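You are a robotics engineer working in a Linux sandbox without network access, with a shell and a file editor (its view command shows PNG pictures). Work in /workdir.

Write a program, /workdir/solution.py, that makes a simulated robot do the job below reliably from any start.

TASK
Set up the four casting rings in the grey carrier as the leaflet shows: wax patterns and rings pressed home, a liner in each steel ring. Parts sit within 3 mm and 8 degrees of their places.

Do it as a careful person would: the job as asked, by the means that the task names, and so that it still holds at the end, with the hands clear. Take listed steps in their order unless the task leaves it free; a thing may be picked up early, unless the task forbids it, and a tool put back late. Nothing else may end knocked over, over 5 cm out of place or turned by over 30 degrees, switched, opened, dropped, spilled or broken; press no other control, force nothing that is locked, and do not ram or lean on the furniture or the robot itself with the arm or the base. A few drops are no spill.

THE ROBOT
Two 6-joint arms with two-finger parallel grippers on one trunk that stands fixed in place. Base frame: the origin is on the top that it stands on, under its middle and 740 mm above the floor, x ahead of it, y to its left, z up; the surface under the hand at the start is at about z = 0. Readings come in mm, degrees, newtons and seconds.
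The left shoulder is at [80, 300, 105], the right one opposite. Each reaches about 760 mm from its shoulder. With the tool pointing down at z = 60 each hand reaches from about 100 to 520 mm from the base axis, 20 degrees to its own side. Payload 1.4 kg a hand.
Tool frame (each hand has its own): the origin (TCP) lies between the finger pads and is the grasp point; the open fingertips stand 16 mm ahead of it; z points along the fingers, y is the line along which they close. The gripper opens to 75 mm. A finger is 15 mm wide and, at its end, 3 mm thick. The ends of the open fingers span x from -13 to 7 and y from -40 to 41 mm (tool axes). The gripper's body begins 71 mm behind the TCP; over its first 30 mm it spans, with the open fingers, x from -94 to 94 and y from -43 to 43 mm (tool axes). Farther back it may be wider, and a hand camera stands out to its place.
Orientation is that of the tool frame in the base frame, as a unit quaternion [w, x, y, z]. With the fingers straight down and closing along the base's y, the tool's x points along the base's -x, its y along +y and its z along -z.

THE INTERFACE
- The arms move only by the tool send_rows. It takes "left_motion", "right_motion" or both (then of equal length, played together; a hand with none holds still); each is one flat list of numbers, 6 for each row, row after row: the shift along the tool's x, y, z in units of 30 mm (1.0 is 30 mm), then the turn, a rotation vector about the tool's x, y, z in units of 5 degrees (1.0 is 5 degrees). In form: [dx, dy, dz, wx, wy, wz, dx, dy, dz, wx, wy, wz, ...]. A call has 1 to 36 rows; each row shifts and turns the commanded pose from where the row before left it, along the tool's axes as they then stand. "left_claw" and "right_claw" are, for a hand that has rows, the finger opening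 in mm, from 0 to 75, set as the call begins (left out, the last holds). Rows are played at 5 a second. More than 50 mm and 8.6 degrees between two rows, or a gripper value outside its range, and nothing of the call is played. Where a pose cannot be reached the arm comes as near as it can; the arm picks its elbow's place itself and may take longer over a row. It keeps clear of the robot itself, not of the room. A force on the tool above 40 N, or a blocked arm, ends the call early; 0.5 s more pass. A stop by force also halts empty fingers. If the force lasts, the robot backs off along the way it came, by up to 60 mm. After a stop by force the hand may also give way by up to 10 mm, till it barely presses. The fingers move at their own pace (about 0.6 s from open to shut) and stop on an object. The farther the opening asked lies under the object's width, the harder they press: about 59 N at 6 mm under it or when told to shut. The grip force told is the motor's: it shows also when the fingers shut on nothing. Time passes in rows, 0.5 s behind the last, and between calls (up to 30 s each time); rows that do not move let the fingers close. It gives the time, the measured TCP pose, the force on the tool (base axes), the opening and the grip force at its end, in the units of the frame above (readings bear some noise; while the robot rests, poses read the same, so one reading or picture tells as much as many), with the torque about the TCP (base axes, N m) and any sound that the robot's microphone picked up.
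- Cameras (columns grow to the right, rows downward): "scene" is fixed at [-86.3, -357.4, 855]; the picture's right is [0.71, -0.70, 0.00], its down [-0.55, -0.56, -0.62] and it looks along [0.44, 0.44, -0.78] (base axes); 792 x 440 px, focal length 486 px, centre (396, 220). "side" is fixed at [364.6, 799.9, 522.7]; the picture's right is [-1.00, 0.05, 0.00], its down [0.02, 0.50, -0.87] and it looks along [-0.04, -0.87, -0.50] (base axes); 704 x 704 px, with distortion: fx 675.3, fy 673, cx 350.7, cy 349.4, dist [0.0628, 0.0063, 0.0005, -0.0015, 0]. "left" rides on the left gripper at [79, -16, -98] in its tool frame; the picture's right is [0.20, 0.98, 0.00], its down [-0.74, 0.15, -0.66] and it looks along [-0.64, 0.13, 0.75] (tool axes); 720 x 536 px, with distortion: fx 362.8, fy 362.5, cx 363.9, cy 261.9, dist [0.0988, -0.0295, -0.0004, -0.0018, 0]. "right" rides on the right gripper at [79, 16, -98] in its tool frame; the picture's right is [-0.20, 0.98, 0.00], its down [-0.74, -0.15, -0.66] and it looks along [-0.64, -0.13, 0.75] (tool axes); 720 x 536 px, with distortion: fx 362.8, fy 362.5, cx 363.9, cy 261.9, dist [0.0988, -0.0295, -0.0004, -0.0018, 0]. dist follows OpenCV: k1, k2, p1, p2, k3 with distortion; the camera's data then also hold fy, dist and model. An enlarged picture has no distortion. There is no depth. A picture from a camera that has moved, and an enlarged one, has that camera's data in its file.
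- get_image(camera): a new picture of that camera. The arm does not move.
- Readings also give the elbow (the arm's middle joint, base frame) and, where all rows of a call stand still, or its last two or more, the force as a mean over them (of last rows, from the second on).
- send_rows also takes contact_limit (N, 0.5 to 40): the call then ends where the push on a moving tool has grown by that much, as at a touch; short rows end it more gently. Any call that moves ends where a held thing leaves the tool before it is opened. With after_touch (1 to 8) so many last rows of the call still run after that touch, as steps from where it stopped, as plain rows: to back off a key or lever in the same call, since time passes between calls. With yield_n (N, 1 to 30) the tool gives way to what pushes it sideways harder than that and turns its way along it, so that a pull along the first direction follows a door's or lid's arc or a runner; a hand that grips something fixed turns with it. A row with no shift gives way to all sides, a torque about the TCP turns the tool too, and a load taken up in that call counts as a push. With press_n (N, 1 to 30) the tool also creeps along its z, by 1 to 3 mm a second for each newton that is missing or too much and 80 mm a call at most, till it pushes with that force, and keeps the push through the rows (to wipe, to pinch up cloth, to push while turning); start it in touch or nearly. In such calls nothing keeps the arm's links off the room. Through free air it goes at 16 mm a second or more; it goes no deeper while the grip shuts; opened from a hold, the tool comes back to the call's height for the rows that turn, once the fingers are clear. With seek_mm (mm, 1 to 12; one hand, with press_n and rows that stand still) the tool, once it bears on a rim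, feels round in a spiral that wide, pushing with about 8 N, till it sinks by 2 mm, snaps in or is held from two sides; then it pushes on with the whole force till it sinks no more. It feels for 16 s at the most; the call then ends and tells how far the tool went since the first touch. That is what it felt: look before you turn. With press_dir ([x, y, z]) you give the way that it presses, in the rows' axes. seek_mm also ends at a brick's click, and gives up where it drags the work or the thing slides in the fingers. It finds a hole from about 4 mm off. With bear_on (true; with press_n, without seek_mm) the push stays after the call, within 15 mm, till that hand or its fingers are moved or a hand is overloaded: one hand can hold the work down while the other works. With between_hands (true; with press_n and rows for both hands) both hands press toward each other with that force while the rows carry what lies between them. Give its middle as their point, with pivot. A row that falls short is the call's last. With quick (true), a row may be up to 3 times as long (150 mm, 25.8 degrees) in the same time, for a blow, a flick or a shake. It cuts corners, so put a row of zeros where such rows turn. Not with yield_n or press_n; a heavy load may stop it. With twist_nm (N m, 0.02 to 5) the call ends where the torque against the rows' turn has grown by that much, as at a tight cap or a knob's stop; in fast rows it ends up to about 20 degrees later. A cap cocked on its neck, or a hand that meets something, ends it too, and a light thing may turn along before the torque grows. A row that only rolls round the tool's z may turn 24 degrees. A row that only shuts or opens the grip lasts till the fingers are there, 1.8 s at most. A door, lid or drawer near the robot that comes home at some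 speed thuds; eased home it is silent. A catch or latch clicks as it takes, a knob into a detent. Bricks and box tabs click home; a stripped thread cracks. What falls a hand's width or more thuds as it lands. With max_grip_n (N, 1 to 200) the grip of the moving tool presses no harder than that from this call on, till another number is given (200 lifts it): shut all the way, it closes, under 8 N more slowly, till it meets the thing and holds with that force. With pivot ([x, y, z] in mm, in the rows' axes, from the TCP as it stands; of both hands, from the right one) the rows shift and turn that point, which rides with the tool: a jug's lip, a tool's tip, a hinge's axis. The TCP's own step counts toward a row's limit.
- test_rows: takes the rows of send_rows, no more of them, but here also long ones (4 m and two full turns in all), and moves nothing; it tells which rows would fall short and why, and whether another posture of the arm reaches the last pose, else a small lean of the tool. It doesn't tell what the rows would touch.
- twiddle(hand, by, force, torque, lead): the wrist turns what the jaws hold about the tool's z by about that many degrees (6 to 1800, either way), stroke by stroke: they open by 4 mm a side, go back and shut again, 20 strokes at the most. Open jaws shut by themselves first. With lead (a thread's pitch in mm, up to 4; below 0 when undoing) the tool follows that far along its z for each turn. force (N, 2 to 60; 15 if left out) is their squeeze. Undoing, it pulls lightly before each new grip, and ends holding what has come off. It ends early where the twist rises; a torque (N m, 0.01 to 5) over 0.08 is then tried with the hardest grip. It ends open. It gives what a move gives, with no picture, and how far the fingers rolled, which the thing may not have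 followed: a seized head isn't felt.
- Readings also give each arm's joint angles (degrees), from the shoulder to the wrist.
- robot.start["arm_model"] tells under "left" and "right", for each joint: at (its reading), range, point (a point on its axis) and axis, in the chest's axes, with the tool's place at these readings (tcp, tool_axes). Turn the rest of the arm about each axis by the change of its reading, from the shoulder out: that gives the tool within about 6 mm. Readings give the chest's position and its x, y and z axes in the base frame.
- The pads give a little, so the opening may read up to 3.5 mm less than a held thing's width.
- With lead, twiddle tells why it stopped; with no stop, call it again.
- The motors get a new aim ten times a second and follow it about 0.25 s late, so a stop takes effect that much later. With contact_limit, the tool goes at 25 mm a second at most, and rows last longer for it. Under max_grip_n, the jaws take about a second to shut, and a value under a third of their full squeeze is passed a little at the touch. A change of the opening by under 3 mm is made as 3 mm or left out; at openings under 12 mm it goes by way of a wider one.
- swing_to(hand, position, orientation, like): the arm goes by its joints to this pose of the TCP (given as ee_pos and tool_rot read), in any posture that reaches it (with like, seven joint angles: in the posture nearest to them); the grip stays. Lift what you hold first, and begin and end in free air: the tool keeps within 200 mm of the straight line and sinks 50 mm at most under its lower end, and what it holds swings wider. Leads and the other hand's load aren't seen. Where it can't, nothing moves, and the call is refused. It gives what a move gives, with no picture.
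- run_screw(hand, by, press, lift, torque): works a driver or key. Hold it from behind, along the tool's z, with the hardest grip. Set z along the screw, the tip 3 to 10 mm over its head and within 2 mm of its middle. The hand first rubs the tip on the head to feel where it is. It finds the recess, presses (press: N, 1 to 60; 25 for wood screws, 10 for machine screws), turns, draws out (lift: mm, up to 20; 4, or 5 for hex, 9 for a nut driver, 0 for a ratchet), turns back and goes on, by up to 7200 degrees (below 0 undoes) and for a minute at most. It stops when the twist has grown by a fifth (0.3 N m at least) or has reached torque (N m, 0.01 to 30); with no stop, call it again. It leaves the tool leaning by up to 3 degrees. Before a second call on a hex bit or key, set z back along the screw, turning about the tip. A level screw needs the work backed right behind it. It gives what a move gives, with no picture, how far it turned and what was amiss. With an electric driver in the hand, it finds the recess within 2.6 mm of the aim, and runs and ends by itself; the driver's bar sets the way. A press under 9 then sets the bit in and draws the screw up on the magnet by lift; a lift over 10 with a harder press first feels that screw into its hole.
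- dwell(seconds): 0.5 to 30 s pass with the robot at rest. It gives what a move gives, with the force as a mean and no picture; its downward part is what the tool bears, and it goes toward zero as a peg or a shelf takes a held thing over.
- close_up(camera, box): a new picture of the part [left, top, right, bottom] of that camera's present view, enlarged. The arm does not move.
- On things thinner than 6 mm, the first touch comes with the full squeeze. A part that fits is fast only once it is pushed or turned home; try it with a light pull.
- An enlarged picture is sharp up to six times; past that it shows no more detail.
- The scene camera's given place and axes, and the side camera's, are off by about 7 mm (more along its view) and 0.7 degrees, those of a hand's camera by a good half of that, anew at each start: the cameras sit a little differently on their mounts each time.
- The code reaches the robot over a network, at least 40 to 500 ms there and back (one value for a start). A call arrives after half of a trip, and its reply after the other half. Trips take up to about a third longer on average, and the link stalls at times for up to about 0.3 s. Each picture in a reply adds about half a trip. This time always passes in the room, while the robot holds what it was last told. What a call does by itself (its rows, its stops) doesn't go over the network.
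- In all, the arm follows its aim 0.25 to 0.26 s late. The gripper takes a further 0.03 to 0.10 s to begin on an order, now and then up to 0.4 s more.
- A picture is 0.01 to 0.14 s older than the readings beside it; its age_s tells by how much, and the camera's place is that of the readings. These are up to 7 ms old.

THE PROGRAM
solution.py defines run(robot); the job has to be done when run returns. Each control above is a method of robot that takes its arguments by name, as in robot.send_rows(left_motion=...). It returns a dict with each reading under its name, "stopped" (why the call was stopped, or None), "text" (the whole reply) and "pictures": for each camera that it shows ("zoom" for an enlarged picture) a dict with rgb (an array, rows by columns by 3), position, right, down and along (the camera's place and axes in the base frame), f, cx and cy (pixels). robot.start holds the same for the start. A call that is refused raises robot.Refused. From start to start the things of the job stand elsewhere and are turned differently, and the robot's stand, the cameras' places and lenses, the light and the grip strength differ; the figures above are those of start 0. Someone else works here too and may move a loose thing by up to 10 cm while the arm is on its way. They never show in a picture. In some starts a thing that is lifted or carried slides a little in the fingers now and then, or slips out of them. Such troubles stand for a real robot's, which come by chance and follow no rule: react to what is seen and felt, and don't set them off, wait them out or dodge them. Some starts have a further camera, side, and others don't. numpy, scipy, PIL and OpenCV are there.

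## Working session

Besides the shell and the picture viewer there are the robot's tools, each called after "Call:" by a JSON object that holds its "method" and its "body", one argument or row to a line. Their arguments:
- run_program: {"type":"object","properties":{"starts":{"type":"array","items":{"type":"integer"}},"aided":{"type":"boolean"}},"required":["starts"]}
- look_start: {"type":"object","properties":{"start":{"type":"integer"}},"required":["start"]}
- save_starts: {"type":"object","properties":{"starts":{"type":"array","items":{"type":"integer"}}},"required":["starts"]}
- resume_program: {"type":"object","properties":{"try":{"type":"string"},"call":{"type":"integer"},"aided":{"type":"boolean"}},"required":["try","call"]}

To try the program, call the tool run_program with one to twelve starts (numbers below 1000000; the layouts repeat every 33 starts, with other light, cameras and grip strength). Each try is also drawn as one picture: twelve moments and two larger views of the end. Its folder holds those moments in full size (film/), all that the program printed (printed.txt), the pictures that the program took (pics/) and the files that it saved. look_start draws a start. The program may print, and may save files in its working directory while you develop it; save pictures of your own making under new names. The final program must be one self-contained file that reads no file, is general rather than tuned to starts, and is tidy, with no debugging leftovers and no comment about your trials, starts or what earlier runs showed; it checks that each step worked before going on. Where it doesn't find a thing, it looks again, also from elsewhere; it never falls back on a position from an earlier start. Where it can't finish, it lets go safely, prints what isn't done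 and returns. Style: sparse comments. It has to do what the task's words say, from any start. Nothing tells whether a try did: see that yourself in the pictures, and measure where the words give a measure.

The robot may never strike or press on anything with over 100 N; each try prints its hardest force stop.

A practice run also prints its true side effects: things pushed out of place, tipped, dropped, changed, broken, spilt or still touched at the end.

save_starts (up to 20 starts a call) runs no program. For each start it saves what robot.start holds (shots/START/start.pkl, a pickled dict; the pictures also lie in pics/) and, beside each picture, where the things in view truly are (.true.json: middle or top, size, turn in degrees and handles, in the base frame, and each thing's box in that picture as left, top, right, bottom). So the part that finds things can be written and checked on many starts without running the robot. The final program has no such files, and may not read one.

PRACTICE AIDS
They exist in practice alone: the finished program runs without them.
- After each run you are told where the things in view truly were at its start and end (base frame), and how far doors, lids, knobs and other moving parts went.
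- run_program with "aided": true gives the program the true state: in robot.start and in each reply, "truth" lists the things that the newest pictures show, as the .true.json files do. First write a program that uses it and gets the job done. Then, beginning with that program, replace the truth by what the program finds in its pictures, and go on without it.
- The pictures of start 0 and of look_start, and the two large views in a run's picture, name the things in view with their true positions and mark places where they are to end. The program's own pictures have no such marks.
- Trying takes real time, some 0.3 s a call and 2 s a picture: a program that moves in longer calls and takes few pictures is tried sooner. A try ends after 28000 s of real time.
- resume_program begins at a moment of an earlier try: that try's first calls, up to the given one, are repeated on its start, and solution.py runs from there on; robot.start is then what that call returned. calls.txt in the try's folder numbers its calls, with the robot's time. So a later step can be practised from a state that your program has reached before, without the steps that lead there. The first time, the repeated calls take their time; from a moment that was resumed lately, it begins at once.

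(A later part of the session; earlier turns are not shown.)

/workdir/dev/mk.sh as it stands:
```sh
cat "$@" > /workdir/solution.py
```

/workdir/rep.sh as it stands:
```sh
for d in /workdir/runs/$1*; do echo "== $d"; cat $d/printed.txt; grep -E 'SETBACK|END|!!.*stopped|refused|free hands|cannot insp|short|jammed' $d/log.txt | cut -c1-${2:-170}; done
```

```bash
cd /workdir; sh rep.sh 039
```

```text
== /workdir/runs/039_start48
[1084] SETBACK yellow silicone ring it does not stand in its place
[1377] END t=2466
== /workdir/runs/039_start49
tion.py", line 2204, in work
    checkpoint(self, part)
    ~~~~~~~~~~^^^^^^^^^^^^
  File "solution.py", line 2289, in checkpoint
    raise RuntimeError('too many calls')
RuntimeError: too many calls

[309] SETBACK red sprue base it cannot be taken the right way
[422] SETBACK green sprue base it did not go home
[473] !! send_rows stopped in row 6 (left hand): the held thing left the tool; the commanded pose is now the measured one []
[473] short ["left joints allow a turn about the tool's z of: [200.0, -40.0]", 'stopped in row 6 (left hand): the held thing left the tool; the commanded pose is now the 
[476] SETBACK yellow sprue base stopped in row 6 (left hand): the held thing left the tool; the commanded pose is now the measured one
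[544] !! send_rows stopped in row 6 (left hand): the held thing left the tool; the commanded pose is now the measured one []
[544] short ["left joints allow a turn about the tool's z of: [130.0, -110.0]", 'stopped in row 6 (left hand): the held thing left the tool; the commanded pose is now the
[547] SETBACK blue sprue base stopped in row 6 (left hand): the held thing left the tool; the commanded pose is now the measured one
[953] SETBACK small steel ring it has moved
[1207] SETBACK yellow silicone ring it was not found
[1387] SETBACK yellow silicone ring it was not found
[1472] SETBACK yellow silicone ring it was not found
[1555] SETBACK yellow silicone ring it was not found
[1640] SETBACK yellow silicone ring it was not found
[1747] SETBACK large ring liner the grip missed it
[1769] SETBACK large ring liner the grip missed it
[1885] SETBACK large ring liner it does not stand in its place
[1996] SETBACK large ring liner it does not stand in its place
[2125] SETBACK large ring liner it does not stand in its place
== /workdir/runs/039_start50
[788] SETBACK yellow silicone ring it has turned in the fingers
[1092] END t=1930
== /workdir/runs/039_start51
[1129] END t=1929
== /workdir/runs/039_start52
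[385] SETBACK red wax pattern it has turned in the fingers
[583] SETBACK green wax pattern it has moved
[684] SETBACK green wax pattern it has moved
[1332] SETBACK small ring liner the fingers met something
[1442] END t=2522
== /workdir/runs/039_start53
[166] !! send_rows stopped in row 6 (left hand): the held thing left the tool; the commanded pose is now the measured one []
[166] short ["left joints allow a turn about the tool's z of: [150.0, -90.0]", 'stopped in row 6 (left hand): the held thing left the tool; the commanded pose is now the 
[169] SETBACK red sprue base stopped in row 6 (left hand): the held thing left the tool; the commanded pose is now the measured one
[895] !! send_rows stopped in row 8 (left hand): the held thing left the tool; the commanded pose is now the measured one []
[895] short ["left joints allow a turn about the tool's z of: [120.0, -120.0]", 'stopped in row 8 (left hand): the held thing left the tool; the commanded pose is now the
[898] SETBACK yellow silicone ring stopped in row 8 (left hand): the held thing left the tool; the commanded pose is now the measured one
[1224] END t=2310
```

```bash
cd /workdir; grep -m1 found runs/039_start49/log.txt | sed 's/array//g' | cut -c1-900; awk '/===== yellow silicone/{f=1} f' runs/039_start49/log.txt | sed 's/array//g' | cut -c1-190 | head -64
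```

```text
[149] found [('red sprue base', ([174.6, 363.2,  11.6]), 0), ('green sprue base', ([112.3, 477.6,  11.2]), 0), ('yellow sprue base', ([423.6, 543.4,  10.8]), 0), ('blue sprue base', ([155.8,  74.6,  11. ]), 0), ('red wax pattern', ([537. , 488. ,   2.6]), 2), ('green wax pattern', ([318. , 410. ,   2.6]), 3), ('yellow wax pattern', ([177. , 200. ,   5.7]), 3), ('blue wax pattern', ([252. , 434. ,   7.3]), 2), ('small steel ring', ([301.5, -72.1,  17. ]), 2), ('green silicone ring', ([430.4, 164. ,  20.8]), 0), ('yellow silicone ring', None, 0), ('large steel ring', ([426.2,  53.1,  27.8]), 2), ('small ring liner', ([317.6,  79.6,  26. ]), 3), ('large ring liner', ([156.2, -56.8,  26.2]), 3)]
[1124] ===== yellow silicone ring t=2002 cpu=379 rss=560
[1183] carrier [297.8 207.6] 0.83
[1183] carrier [297.9 207.7] 0.83
[1183] found [('yellow silicone ring', None, 0)]
[1189] #236 inspect share 0.25 [331.7 244.5  40.1] 1.75 12.44
[1189] #237 around share 0.48 0.04 [330.2 244.8   0.5] 8.96 -29.72
[1189] #238 around share 0.38 0.04 [330.2 251.5  35.5] 79.04 8.26
[1189] #239 around share 0.46 0.1 [340.  250.3  -3.2] 18.19 -35.92
[1189] #240 around share 0.51 0.1 [330.4 259.5  -6.4] 24.22 -40.22
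[1189] #241 around share 0.47 0.1 [335.4 249.3  -0.7] 16.08 -32.88
[1195] #242 inspect share 0.46 [267.7 246.8  40.1] 5.31 11.14
[1195] #243 around share 0.43 0.04 [328.1 248.2  17. ] 12.17 -14.19
[1195] #244 around share 0.30 0.04 [318.6 250.1  23.7] 88.99 0.71
[1195] #245 around share 0.45 0.1 [323.6 249.2  25.8] 18.79 -6.99
[1195] #246 around share 0.45 0.1 [334.5 251.7  12.1] 26.38 -22.04
[1195] #247 around share 0.37 0.1 [327.4 242.7  35.1] 27.3 0.75
[1201] #248 inspect share 0.53 [263.2 168.9  39. ] 2.16 11.13
[1207] #249 inspect share 0.28 [333.3 164.   35.1] 1.26 7.59
[1207] #250 around share 0.30 0.04 [357.2 230.6  28.3] 86.83 4.36
[1207] #251 around share 0.12 0.04 [361.8 227.7  24.3] 1.61 -3.36
[1207] #252 around share 0.35 0.1 [348.2 240.5 -10.7] 33.88 -45.66
[1207] #253 around share 0.37 0.1 [339.7 238.3  23.7] 71.57 -6.18
[1207] #254 around share 0.33 0.1 [334.6 233.1  51.2] 13.44 19.76
[1207] SETBACK yellow silicone ring it was not found
[1212] ===== large steel ring t=2169 cpu=441 rss=560
[1218] #255 inspect share 0.82 [426.3  53.7  27.2] 0.07 0.14
[1218] plan large steel ring worth 17.0 left tilt 15 roll 0 False Grip(height=36, girth=np.float64(50.0), opening=np.float64(68.0)) 0
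[1221] #256 pregrasp share 0.66
[1224] grasp miss [ 0.7 -0.7  2.  -0.3 -0.2 -0.3] -2.14
[1226] width 49.4 50.0
[1229] #257 held share 0.68 [ 0.6  0.3  0.2 -0.1 -0.2  0. ]
[1229] fitting 15.0 tilt 15
[1235] witness [-126.3 -188.2   61.2] 0.0
[1236] #258 anchor share 0.80 [-0.7  1.  -0.4]
[1237] #259 anchor share 0.81 [-1.4  1.3  0.6]
[1237] #260 held share 0.70 [ 0.  -0.   0.  -0.3  0.  -0.9]
[1242] #261 anchor share 0.77 [-1.   1.7 -0.4]
[1243] #262 anchor share 0.74 [-0.9  1.5  1.1]
[1243] #263 held share 0.67 [ 0.2 -0.1 -0.1  0.   0.3 -0. ]
[1243] off hover [-3.   0.9 -0.   0.3  0.6  0. ]
[1252] #264 anchor share 0.73 [-0.4  1.6 -0.2]
[1253] #265 anchor share 0.68 [-0.8  1.4  0.8]
[1253] #266 held share 0.73 [ 0.1 -0.  -0.   0.1  0.1 -0. ]
[1253] off hover [-3.9  2.1 -4.   0.6  0.9  0. ]
[1260] #267 anchor share 0.80 [-0.6  0.7  0.1]
[1261] #268 anchor share 0.74 [-0.9  1.4  0.8]
[1261] #269 held share 0.75 [-0.3  0.1 -0.1 -0.2 -0.5  0.1]
[1261] off hover [-0.4  0.9 -2.8 -0.  -0.4  0. ]
[1263] #270 anchor share 0.79 [-0.6  0.9 -0.2]
[1264] #271 anchor share 0.74 [-0.9  1.3  0.8]
[1264] #272 held share 0.71 [-0.   0.   0.  -0.1  0.  -0.4]
[1264] off hover [-0.1 -0.1 -2.1 -0.4 -0.3  0. ]
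[1267] lowered [ 0.4 -0.3 -4.5]
[1268] #273 anchor share 0.77 [-0.4  0.8 -0.1]
[1269] #274 anchor share 0.68 [-0.9  1.3  1.1]
[1269] #275 held share 0.68 [ 0.1 -0.   0.   0.1  0.2 -0. ]
[1269] seen at [-0.  -0.1 -4.7] 0.28
[1282] around 0.83 [-1.9  1.9 -0.6] own 0.51 [-3.6  2.3 -3. ]
[1282] #276 anchor share 0.78 [-1.8  1.8 -0.3]
[1282] #277 review share 0.75 [-0.9  0.2  1.6] 0.99 [73.2 74.5]
[1285] #278 anchor share 0.78 [-1.7  1.3 -0.3]
[1296] touch [ 2.2 -0.6  0.8]
[1297]    force [ 2.6 -2.6  9.9] [2.6 0.8 2.1]
[1299] !! send_rows None ['heard: snap']
```

```bash
cd /workdir; awk '/===== small ring liner/{f=1} f' runs/039_start49/log.txt | sed 's/array//g' | awk '/===== large ring liner/{f=1} f' | grep -vE 'off hover' | cut -c1-170 | head -110
```

```text
[1723] ===== large ring liner t=3122 cpu=782 rss=560
[1731] #399 inspect share 0.53 [156.1 -56.3  29.5] 2.13 3.7
[1731] #400 around share 0.51 0.04 [156.3 -57.   29.7] 4.58 3.0
[1731] #401 around share 0.53 0.04 [156.2 -57.1  28.9] 3.53 2.51
[1731] #402 around share 0.56 0.1 [155.8 -57.   28.8] 2.03 2.98
[1731] #403 around share 0.52 0.1 [157.5 -56.2  24.3] 4.06 -2.21
[1731] #404 around share 0.43 0.1 [158.5 -58.2  -2.5] 19.54 -33.67
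[1731] plan large ring liner worth 16.9 left tilt 13 roll -0 False Grip(height=42, girth=np.float64(45.4), opening=np.float64(63.4)) 0
[1738] #405 pregrasp share 0.52
[1745] grasp miss [ 0.5 -0.9  1.4  0.1 -0.5 -0. ] -1.49
[1747] width 30.7 45.4
[1747] SETBACK large ring liner the grip missed it
[1752] ===== large ring liner t=3173 cpu=798 rss=560
[1758] #406 inspect share 0.17 [157.7 -56.7  23.9] 3.07 -2.3
[1758] #407 around share 0.33 0.04 [186.7  -6.3  16.2] 4.87 -10.68
[1758] #408 around share 0.22 0.04 [169.  -37.   27.3] 2.21 1.47
[1758] #409 around share 0.70 0.1 [184.9 -12.8  21.2] 89.46 -1.75
[1758] #410 around share 0.58 0.1 [184.6 -11.6  14.2] 89.46 -8.74
[1758] #411 around share 0.41 0.1 [175.3 -13.8  40.3] 73.1 11.3
[1758] plan large ring liner worth 20.0 left tilt 30 roll 0 False Grip(height=42, girth=np.float64(45.4), opening=np.float64(63.4)) 0
[1763] #412 pregrasp share 0.62
[1767] grasp miss [-0.8  0.6  1.2 -0.3  1.  -2.3] -1.37
[1769] width 28.0 45.4
[1769] SETBACK large ring liner the grip missed it
[1774] ===== large ring liner t=3223 cpu=817 rss=560
[1780] #413 inspect share 0.37 [181.7 -11.7  22.7] 86.93 -1.26
[1780] #414 around share 0.56 0.04 [180.8 -14.5  29.4] 0.82 4.1
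[1780] #415 around share 0.54 0.04 [180.4 -15.3  29.6] 3.81 3.19
[1780] #416 around share 0.57 0.1 [179.6 -15.3  28.8] 2.25 2.97
[1780] #417 around share 0.47 0.1 [181.7 -18.8  16. ] 3.08 -10.22
[1780] #418 around share 0.43 0.1 [177.6 -18.7  34.9] 16.72 4.44
[1786] #419 inspect share 0.22 [368.3 -70.1  30. ] 7.9 2.08
[1786] #420 around share 0.22 0.04 [ 358.9 -115.6   24.2] 88.6 0.92
[1786] #421 around share 0.20 0.1 [ 442.4 -125.3   57.3] 25.58 24.91
[1786] #422 around share 0.18 0.1 [ 419.  -114.9   60. ] 29.88 27.0
[1786] #423 around share 0.12 0.1 [ 410.3 -136.5   63.6] 30.54 30.51
[1792] #424 inspect share 0.38 [ 337.4 -240.7   12.2] 89.34 -10.74
[1792] #425 around share 0.12 0.04 [ 284.5 -200.4   25.7] 4.95 -1.15
[1792] #426 around share 0.26 0.04 [ 342.8 -264.1   24.8] 4.77 -2.03
[1792] #427 around share 0.49 0.1 [ 390.7 -248.8   19.7] 70.01 -10.18
[1792] #428 around share 0.12 0.1 [ 266.1 -178.7   32. ] 44.69 -1.78
[1792] #429 around share 0.12 0.1 [ 273.4 -191.1   42.8] 45.72 9.13
[1798] #430 inspect share 0.43 [  64.4 -373.    24.6] 85.78 0.09
[1798] #431 around share 0.47 0.04 [  47.6 -373.5   21.6] 85.64 -2.97
[1798] #432 around share 0.49 0.04 [  64.2 -376.8   25.1] 78.46 -2.14
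[1798] #433 around share 0.52 0.1 [  47.5 -377.1   14.9] 65.14 -16.23
[1798] #434 around share 0.46 0.1 [  63.  -373.1   36.6] 83.34 11.12
[1798] #435 around share 0.34 0.1 [  61.  -365.4   52.4] 29.28 19.52
[1855] carrier [298.6 208.8] 0.86
[1855] carrier [298.7 208.9] 0.8
[1855] found [('yellow silicone ring', ([180.2, -15. ,  27.8]), 0), ('large ring liner', ([418.9, 414.6,  22.7]), 2)]
[1861] #436 inspect share 0.10 [421.3 417.3  27.9] 85.35 3.26
[1861] #437 around share 0.24 0.04 [432.5 414.   19.9] 89.81 -2.93
[1861] #438 around share 0.26 0.04 [434.  434.5  19.3] 89.81 -3.45
[1861] #439 around share 0.22 0.1 [439.7 423.2  49.9] 30.14 16.9
[1861] #440 around share 0.16 0.1 [458.7 431.6  37.9] 30.16 4.87
[1861] #441 around share 0.30 0.1 [438.4 375.1  68.6] 24.74 36.38
[1867] #442 inspect share 0.16 [422.9 393.7  20.2] 80.92 -6.19
[1867] #443 around share 0.21 0.04 [438.3 341.3  28.3] 89.37 5.33
[1867] #444 around share 0.22 0.04 [436.8 408.9  19.6] 87.5 -4.15
[1867] #445 around share 0.37 0.1 [482.1 343.2   2. ] 58.49 -30.38
[1867] #446 around share 0.43 0.1 [476.7 330.2  12.7] 58.36 -19.72
[1867] #447 around share 0.42 0.1 [476.9 346.   11.2] 58.45 -21.21
[1873] #448 inspect share 0.33 [415.3 361.5  23.6] 83.59 -1.76
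[1873] #449 around share 0.43 0.04 [433.1 383.   25.3] 84.73 0.43
[1873] #450 around share 0.45 0.04 [432.9 361.3  22.9] 84.71 -2.05
[1873] #451 around share 0.29 0.1 [469.4 408.4  28.9] 71.89 -0.46
[1873] #452 around share 0.33 0.1 [475.3 327.3  28.8] 60.61 -3.27
[1873] #453 around share 0.23 0.1 [423.2 328.9   4. ] 58.88 -28.39
[1879] #454 inspect share 0.57 [331.8 172.8  45.3] 2.98 19.2
[1882] #455 anchor share 0.87 [-2.4  2.  -1.3]
[1885] #456 anchor share 0.68 [-2.1 -0.6 -0.1]
[1885] lined 214 [-0.5  0.5]
[1885] #457 review share 0.13 [-0.3 -1.7 50.6] 3.59 [12.9]
[1885] lined 214 [-0.5  0.5]
[1885] #458 review share 0.13 [-0.3 -1.7 50.6] 3.59 [12.9]
[1885] SETBACK large ring liner it does not stand in its place
[1887] ===== large ring liner t=3513 cpu=942 rss=560
[1893] #459 inspect share 0.52 [330.8 171.3  44. ] 0.84 18.7
[1893] #460 around share 0.30 0.04 [370.7 215.2  24.8] 87.23 0.95
[1893] #461 around share 0.41 0.04 [289.5 207.   29.8] 89.82 7.02
[1893] #462 around share 0.12 0.1 [330.6 238.9  27.2] 28.05 -5.57
[1893] #463 around share 0.52 0.1 [330.6 171.1  44. ] 1.09 18.58
[1893] #464 around share 0.12 0.1 [336.5 242.2   9.7] 35.72 -23.86
[1950] carrier [298.4 209.1] 0.9
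[1950] carrier [298.3 208.9] 0.87
[1950] found [('large ring liner', ([ 338.1, -239.6,   22.2]), 1)]
[1956] #465 inspect share 0.29 [ 336.1 -238.9   19.2] 80.86 -7.21
[1956] #466 around share 0.38 0.04 [ 338.6 -256.    23.5] 82.96 -2.13
[1956] #467 around share 0.22 0.04 [ 349.6 -280.5   24.8] 7.12 -2.78
[1956] #468 around share 0.36 0.1 [ 357.7 -212.5   61.2] 13.85 31.54
[1956] #469 around share 0.28 0.1 [ 270.5 -185.1   32.4] 72.2 3.17
[1956] #470 around share 0.35 0.1 [ 358.8 -208.7   60.6] 13.82 30.92
[1962] #471 inspect share 0.30 [ 258.2 -254.4   20.3] 7.03 -7.32
[1962] #472 around share 0.30 0.04 [ 229.9 -256.2   26.3] 5.25 -0.67
[1962] #473 around share 0.30 0.04 [ 258.4 -254.6   20.7] 6.73 -6.81
[1962] #474 around share 0.48 0.1 [ 235.6 -254.2    0.6] 33.46 -32.77
[1962] #475 around share 0.39 0.1 [ 237.5 -253.9   22.4] 23.68 -9.6
[1962] #476 around share 0.33 0.1 [ 252.6 -255.5   12.8] 10.72 -15.95
[1970] #477 inspect share 0.48 [330.  171.9  45. ] 3.01 18.87
[1970] #478 around share 0.47 0.04 [322.6 174.9  24.1] 7.85 -3.75
[1970] #479 around share 0.28 0.04 [343.3 162.3  23.5] 0.82 -1.8
[1970] #480 around share 0.44 0.1 [328.2 170.3  44.8] 4.57 18.05
[1970] #481 around share 0.40 0.1 [346.2 158.8  37. ] 35.76 3.4
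[1970] #482 around share 0.13 0.1 [280.5 198.2   4.4] 43.9 -29.35
[1976] #483 inspect share 0.35 [263.5 247.7  26.8] 4.71 -0.0
[1976] #484 around share 0.50 0.04 [260.9 249.2   6.8] 5.46 -20.29
[1976] #485 around share 0.21 0.04 [263.7 199.2  22.6] 85.51 -2.0
[1976] #486 around share 0.55 0.1 [331.8 241.1   6.4] 18.03 -24.37
[1976] #487 around share 0.12 0.1 [321.2 191.6  59.2] 85.11 34.5
```

```bash
cd /workdir; ls; wc -l src/*.py; cat src/mk.sh; df -h . | tail -1
```

```text
dev
e1.py
exp_l1.py
m.py
m1.png
m2.png
o0.txt
o1.txt
pics
probe.py
rep.sh
runs
shots
solution.py
src
src_bak1
src_bak2
src_bak3
src_bak4
src_bak5
src_bak6
src_bak7
start0
t1.py
t10.py
t11.py
t12.py
t13.py
t14.py
t15.py
t16.py
t17.py
t18.py
t19.py
t2.py
t20.py
t21.py
t22.py
t23.py
t24.py
t25.py
t26.py
t27.py
t28.py
t29.py
t3.py
t4.py
t5.pkl
t5.py
t5b.py
t6.py
t7.py
t8.py
t9.py
top.txt
tr.py
   180 src/a_geometry.py
   286 src/b_arm.py
   171 src/c_view.py
   218 src/d_shapes.py
   359 src/d_things.py
   297 src/e_world.py
    11 src/ed.py
   713 src/f_job.py
    33 src/fake.py
   109 src/x_dev.py
  2377 total
# usage: mk.sh [resume checkpoint] [python expr of part indices] [experiment file]
cd /workdir/src; (cat [a-w]_*.py x_dev.py; echo; echo "RESUME='$1'"; echo "ONLY=${2:-range(14)}"; [ -n "$3" ] && cat $3) > /workdir/solution.py; true
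/dev/vda        252G   25G   57G  31% /
```

```bash
cd /workdir; cat src/a_geometry.py src/c_view.py
```

```text
"""Sets up the four casting rings in the grey carrier. Lengths are in mm, angles in radians."""
import copy
import itertools
from collections import namedtuple

import cv2
import numpy as np
from scipy import ndimage
from scipy.optimize import least_squares
from scipy.spatial.transform import Rotation

DEG = np.pi / 180
X, Y, Z = 0, 1, 2
UP = np.array([0., 0., 1.])
rng = np.random.default_rng(0)
inv = np.linalg.inv


class Setback(Exception):
    """A step did not work and may be tried again."""


class Refusal(Setback):
    """The controller would not let an arm go that way."""


# ---------------------------------------------------------------- geometry

def shift(x=0., y=0., z=0.):
    x, y, z = np.broadcast_arrays(x, y, z)
    T = np.tile(np.eye(4), x.shape + (1, 1))
    T[..., 0, 3], T[..., 1, 3], T[..., 2, 3] = x, y, z
    return T


def turn(axis, angle):
    T = np.tile(np.eye(4), np.shape(angle) + (1, 1))
    i, j = (axis + 1) % 3, (axis + 2) % 3
    T[..., i, i] = T[..., j, j] = np.cos(angle)
    T[..., j, i] = np.sin(angle)
    T[..., i, j] = -T[..., j, i]
    return T


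def twist(v):
    """The pose for a shift and a rotation vector."""
    T = shift(*v[..., :3].T)
    T[..., :3, :3] = Rotation.from_rotvec(v[..., 3:]).as_matrix()
    return T


def nudged(T, x, pivot):
    """A pose shifted and turned in the frame of a pivot."""
    return pivot @ twist(x) @ inv(pivot) @ T


def untwist(T):
    return np.concatenate([T[..., :3, 3], Rotation.from_matrix(T[..., :3, :3]).as_rotvec()], -1)


def apply(T, points):
    points = np.asarray(points, float)
    origin = T[..., :3, 3] if points.ndim == 1 else T[..., None, :3, 3]
    return points @ np.swapaxes(T[..., :3, :3], -1, -2) + origin


def length(v):
    return np.linalg.norm(v, axis=-1)


def unit(v):
    return v / (length(v)[..., None] + 1e-12)


def lean(T):
    """The angle between a pose's z axis and the vertical."""
    return np.arccos(np.clip(T[..., 2, 2], -1, 1))


def grid(*axes):
    return np.stack(np.meshgrid(*axes, indexing='ij'), -1).reshape(-1, len(axes))


def spokes(count):
    """Directions all round the z axis, and the tangents there."""
    return np.moveaxis(turn(Z, np.arange(count) * 2 * np.pi / count)[:, :3, :2], -1, 0)


def segment_distance(points, a, b):
    a, d = np.asarray(a, float), np.subtract(b, a)
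    t = np.clip(((points - a) * d).sum(-1) / (d * d).sum(-1), 0, 1)
    return length(points - a - t[..., None] * d)


# ---------------------------------------------------------------- kinematics

LINKS = [((0, 0, 0), Z), ((20, 0, 0), Y), ((0, 0, 264), Y), ((245, 0, 60), Y), ((0, 0, -74), X), ((0, 0, 0), Z)]
DOWN = np.diag([-1., 1., -1., 1.])
FLANGE = DOWN @ shift(44, 0, 166.25)
MASSES = [(1, (0, 0, 132), 1.2), (2, (122, 0, 30), 1.), (3, (30, 0, -44), .5), (4, (0, 0, 0), .4), (6, (-40, 0, -95), .7)]


def frames(q):
    """The frames after each joint, then the tool's, seen from the shoulder."""
    T, out = np.eye(4), []
    for j, (offset, axis) in enumerate(LINKS):
        T = T @ shift(*offset) @ turn(axis, q[..., j])
        out.append(T)
    return out + [T @ FLANGE]


def solve(T):
    """Joint angles for tool poses seen from the shoulder; NaN where out of reach."""
    wrist = T @ inv(FLANGE)
    x, y, z = np.moveaxis(wrist[..., :3, 3], -1, 0)
    heading = np.arctan2(y, x)
    M = turn(Z, -heading) @ wrist
    pitch = np.arctan2(M[..., 0, 2], M[..., 2, 2])
    r, z = np.hypot(x, y) - 20 + 74 * np.sin(pitch), z + 74 * np.cos(pitch)
    upper, fore = 264., np.hypot(245., 60.)
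    cosine = (r * r + z * z - upper ** 2 - fore ** 2) / (2 * upper * fore)
    bend = np.arccos(np.where(abs(cosine) < 1, cosine, np.nan))
    shoulder = np.arctan2(r, z) - np.arctan2(fore * np.sin(bend), upper + fore * cosine)
    elbow = bend - np.arctan2(245., 60.)
    return np.stack([heading, shoulder, elbow, pitch - shoulder - elbow, -np.arcsin(np.clip(M[..., 1, 2], -1, 1)),
                     np.arctan2(M[..., 1, 0], M[..., 1, 1])], -1)


def jacobian(q, point=(0, 0, 0)):
    F = frames(q)
    axes = np.array([F[j][:3, axis] for j, (_, axis) in enumerate(LINKS)])
    levers = apply(F[6], point) - np.array([f[:3, 3] for f in F[:6]])
    return np.vstack([np.cross(axes, levers).T, axes.T])


def gravity(q):
    """The torque of the arm's weight on each joint, in N m."""
    F = frames(q)
    torque = np.zeros(np.shape(q))
    for k, centre, mass in MASSES:
        for j, (_, axis) in enumerate(LINKS[:k + 1]):
            moment = np.cross(apply(F[k], centre) - F[j][..., :3, 3], UP * -.00981 * mass)
            torque[..., j] += (moment * F[j][..., :3, axis]).sum(-1)
    return torque


def tool_pose(point, yaw, tilt, roll=0.):
    """Fingers down at a point; a positive tilt points them toward the camera's side."""
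    return shift(*np.moveaxis(np.asarray(point, float), -1, 0)) @ turn(Z, yaw) @ DOWN @ turn(Y, tilt) @ turn(X, roll)


# The robot's shape as balls: (x, z, radius) for a finger, (x, y, z, radius) otherwise.
FINGER = np.array([(5, 14, 2), (1, 14, 2), (-3, 14, 2), (4, 7, 3), (-2, 7, 3), (-8, 7, 3), (3, -1, 4), (-6, -1, 4),
                   (-14, -1, 4), (2, -11, 5), (-10, -11, 5), (-21, -11, 5), (0, -23, 7), (-15, -23, 7), (-29, -23, 7),
                   (-2, -37, 9), (-21, -37, 9), (-40, -38, 9), (-3, -54, 11), (-28, -54, 11), (-52, -50, 11),
                   (-68, -57, 11), (-85, -62, 11), (-3, -68, 11), (-28, -68, 11), (-55, -68, 11)], float)
BODY = np.array([(x, y, -76, 16) for x in (-82, -57, -32, -7) for y in (-27, 0, 27)] + [(-80, 0, -98, 18)]
                + [(-44, 0, z, 32) for z in (-100, -125, -150, -175)], float)
BRACKET = np.array([(x, -.14 * (x + 44), .14 * x - 121, 8) for x in range(-5, 71, 15)] + [(86, -18, -107, 18)], float)
LIMBS = {3: np.array([(50, 0, -74, 38), (72, 0, -74, 36), (35, 0, -29, 34), (0, 0, 0, 42)], float),
         2: np.array([(245 * t, 0, 60 * t, 46) for t in (.8, .6, .4, .2, 0)]),
         1: np.array([(0, 0, 264 * t, 42) for t in (.8, .6, .4, .2, 0)])}


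FINGER_FILLING = np.array([(x, 16 - back, r) for back in 11 * 1.14 ** np.arange(14) - 10 for r in [1.4 + .14 * back]
                           for x in np.linspace(7 - r, r - 5 - .82 * back, 7)])


def finger_balls(finger, width):
    x, z, r = np.repeat(finger, 2, 0).T
    return np.c_[x, (width / 2 + .8 * r) * np.tile([-1, 1], len(finger)), z, r]


def hand_balls(side, width):
    return np.vstack([finger_balls(FINGER, width), BODY, BRACKET * [1, side, 1, 1]])


def place_balls(T, balls):
    centres = apply(T, balls[:, :3])
    return np.concatenate([centres, np.broadcast_to(balls[:, 3:], centres.shape[:-1] + (1,))], -1)


# ---------------------------------------------------------------- pictures

TABLE_CHROMA = np.array([-.23, -.09])
HUES = {name: k + 1 for k, name in enumerate(('red', 'yellow', 'green', 'blue', 'table', 'grey'))}


class View:
    """An undistorted picture from a hand camera, whole or enlarged around a point."""

    def __init__(self, arm, others, point=None, half=None):
        self.arm, self.q, self.strain, self.width = arm, arm.q.copy(), arm.aim - arm.q, arm.width
        self.others = others
        self.update()
        picture = arm.call('close_up', camera=arm.name, box=self.box(point, half))['pictures']['zoom']
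        self.rgb, self.f, self.centre = picture['rgb'], picture['f'], np.array([picture['cx'], picture['cy']])
        self.cache = {}

    def box(self, point, half):
        lens = self.arm.lens
        size = np.array(lens['rgb'].shape[1::-1])
        if point is None:
            return [0, 0, *size.tolist()]
        p = apply(inv(self.pose), point)
        ray = p[:2] / p[2]
        r2 = min(ray @ ray, 1.5)
        middle = ray * (1 + lens['dist'][0] * r2 + lens['dist'][1] * r2 ** 2) * lens['f'] + [lens['cx'], lens['cy']]
        extent = size * np.clip(2 * half * lens['f'] / p[2] / size[1], 1 / 6, 1)
        corner = np.clip(middle - extent / 2, 0, size - extent)
        return [int(v) for v in (*corner, *(corner + extent))]

    def update(self):
        self.pose = self.arm.tool_at(self.q, self.strain) @ self.arm.lens_pose()

    def shifted(self, by):
        view = copy.copy(self)
        view.pose = shift(*by) @ self.pose
        return view

    @property
    def eye(self):
        return self.pose[:3, 3]

    def project(self, points):
        p = (points - self.eye) @ self.pose[:3, :3]
        return p[..., :2] / np.maximum(p[..., 2:], 1e-3) * self.f + self.centre

    def rays(self, pixels):
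        xy = (np.asarray(pixels, float) - self.centre) / self.f
        return np.concatenate([xy, np.ones_like(xy[..., :1])], -1) @ self.pose[:3, :3].T

    def on_plane(self, pixels, z):
        rays = self.rays(pixels)
        return self.eye + rays * (z - self.eye[2]) / np.minimum(rays[..., 2:], -1e-3)

    def sample(self, image, pixels):
        size = np.array(self.rgb.shape[1::-1])
        x, y = np.moveaxis(np.clip((pixels + .5) * image.shape[1] / size[0], 0,
                                   np.array(image.shape[1::-1]) - 1).astype(int), -1, 0)
        return image[y, x]

    def cached(self, key, make):
        if key not in self.cache:
            self.cache[key] = make()
        return self.cache[key]

    def robot_depth(self):
        """For each pixel, the distance from which on the robot hides things."""
        def make():
            height, width = self.rgb.shape[:2]
            rays = unit(self.rays(grid(np.arange(1.5, height, 4), np.arange(1.5, width, 4))[:, ::-1]))
            hand = np.vstack([finger_balls(np.vstack([FINGER_FILLING, FINGER[12:]]), self.width), BODY])
            hand = place_balls(self.pose @ inv(self.arm.lens_pose()), hand)
            image = hits(self.eye, rays, np.vstack([hand, self.others]) * [1, 1, 1, 1.12] + [0, 0, 0, .8])
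            image = image.reshape(-1, len(np.arange(1.5, width, 4)))
            image[[0, -1]] = image[:, [0, -1]] = 0
            return image
        return self.cached('depth', make)

    def shows(self, points):
        return self.sample(self.robot_depth(), self.project(points)) > length(points - self.eye)

    def chroma(self):
        """Log ratios of red and blue to green."""
        level = np.log(cv2.GaussianBlur(self.rgb.astype(np.float32), (0, 0), .8) + 3)
        return level[..., ::2] - level[..., 1:2]

    def hues(self):
        def make():
            u, v = np.moveaxis(self.chroma() - self.arm.cast, -1, 0)
            tests = [(u > .42) & (v > -.4), (v < -.42) & (u > -.15) & (u < .45), (u < -.42) & (v < -.19), (u < -.17) & (v > .2),
                     np.hypot(u - TABLE_CHROMA[0], v - TABLE_CHROMA[1]) < .085, np.hypot(u, v) < .3]
            return np.uint8(np.select(tests, list(HUES.values())) * (self.rgb.max(-1) > 22))
        return self.cached('hues', make)

    def colour(self, name):
        return np.uint8(self.hues() == HUES[name])

    def has_colour(self, name, points):
        return self.sample(self.hues(), self.project(points)) == HUES[name]

    def tint(self, colour, pixels):
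        """How much an edge at each pixel counts for a thing of this colour, if one is given."""
        if colour is None:
            return np.ones(pixels.shape[:-1])
        return self.sample(self.cached(colour, lambda: cv2.dilate(self.colour(colour), np.ones((7, 7)))), pixels) * .5 + .5

    def edges(self, blur):
        """Edge direction (as a doubled angle) and saturated strength, at a scale in pixels."""
        scale = max(1, 2 ** int(round(np.log2(blur / 1.3))))

        def make():
            small = cv2.resize(self.rgb, None, fx=1 / scale, fy=1 / scale, interpolation=cv2.INTER_AREA)
            level = np.log(cv2.GaussianBlur(small.astype(np.float32), (0, 0), 1.1) + 20)
            gy, gx = np.gradient(level, axis=(0, 1))
            xx, xy, yy = (gx * gx).sum(-1), (gx * gy).sum(-1), (gy * gy).sum(-1)
            return np.float16(np.stack([xx - yy, 2 * xy], -1) / (xx + yy + .035 ** 2)[..., None])
        return self.cached(scale, make)

    def normals(self, points, tangents):
        pixels = self.project(points)
        return pixels, unit(self.project(points + .1 * tangents) - pixels)[..., ::-1] * [1, -1]

    def agreement(self, points, tangents, slack, colour=None):
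        """From -1 to 1, whether an edge runs along each tangent within about slack mm."""
        pixels, n = self.normals(points, tangents)
        field = self.sample(self.edges(slack * self.f / length(points.reshape(-1, 3).mean(0) - self.eye)), pixels)
        along = field[..., 0] * (n[..., 0] ** 2 - n[..., 1] ** 2) + field[..., 1] * 2 * n[..., 0] * n[..., 1]
        return along * self.shows(points) * self.tint(colour, pixels)

    def nearest_edges(self, pixels, normals, window):
        """Along each normal, the offset to the best edge within a window, and whether there is one."""
        blur = np.clip(window / 4, .6, 3)
        t = np.arange(-np.ceil(window + 2 * blur), np.ceil(window + 2 * blur) + .1, .5)
        image = self.rgb.astype(np.float32)
        along = normals[:, ::-1] * [1, -1]
        profile = 0
        for aside in (-1.5, 0, 1.5):
            at = (pixels[:, None] + aside * along[:, None] + t[:, None] * normals[:, None]).astype(np.float32)
            profile = profile + cv2.remap(image, at, None, cv2.INTER_LINEAR, borderMode=cv2.BORDER_REPLICATE) / 3
        slope = length(ndimage.gaussian_filter1d(profile, 2 * blur, axis=1, order=1)) * 2
        slope /= profile.mean((1, 2))[:, None] + 30
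        a, b, c = slope[:, :-2], slope[:, 1:-1], slope[:, 2:]
        worth = np.sqrt(b) * (b > a) * (b >= c) * (b > .018) * np.maximum(1 - (t[1:-1] / window) ** 2, 0)
        rows, k = np.arange(len(pixels)), worth.argmax(1)
        a, b, c = a[rows, k], b[rows, k], c[rows, k]
        return t[k + 1] + .25 * (a - c) / np.minimum(a - 2 * b + c, -1e-9), worth[rows, k] > 0


def look_poses(arm, point, distances, count, tilts=(-45, 30)):
    """Random joint angles from which the camera sees a point above its fingers."""
    T = tool_pose(np.zeros(3), rng.uniform(-np.pi, np.pi, count), rng.uniform(*tilts, count) * DEG,
                  rng.uniform(-20, 20, count) * DEG)
    camera = T @ arm.lens_pose()
    ray = unit(np.c_[rng.uniform(-.5, .5, count), rng.uniform(-.45, -.25, count), np.ones(count)])
    ray = (camera[:, :3, :3] @ ray[..., None])[..., 0]
    T[:, :3, 3] = point - ray * rng.uniform(*distances, (count, 1)) - camera[:, :3, 3]
    q = arm.joints_for(T)
    return q[arm.slack(q) > 4 * DEG]


def hits(eye, rays, balls):
    """How far each ray goes before it passes through a ball."""
    along = np.float32(rays) @ np.float32(balls[:, :3] - eye).T
    least = np.sqrt(np.maximum(length(balls[:, :3] - eye) ** 2 - balls[:, 3] ** 2, 400), dtype=np.float32)
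    return np.where(along > least, along, np.float32(1e6)).min(-1)


def blocked(eye, points, balls):
    return hits(eye, unit(points - eye), balls) < length(points - eye)
```

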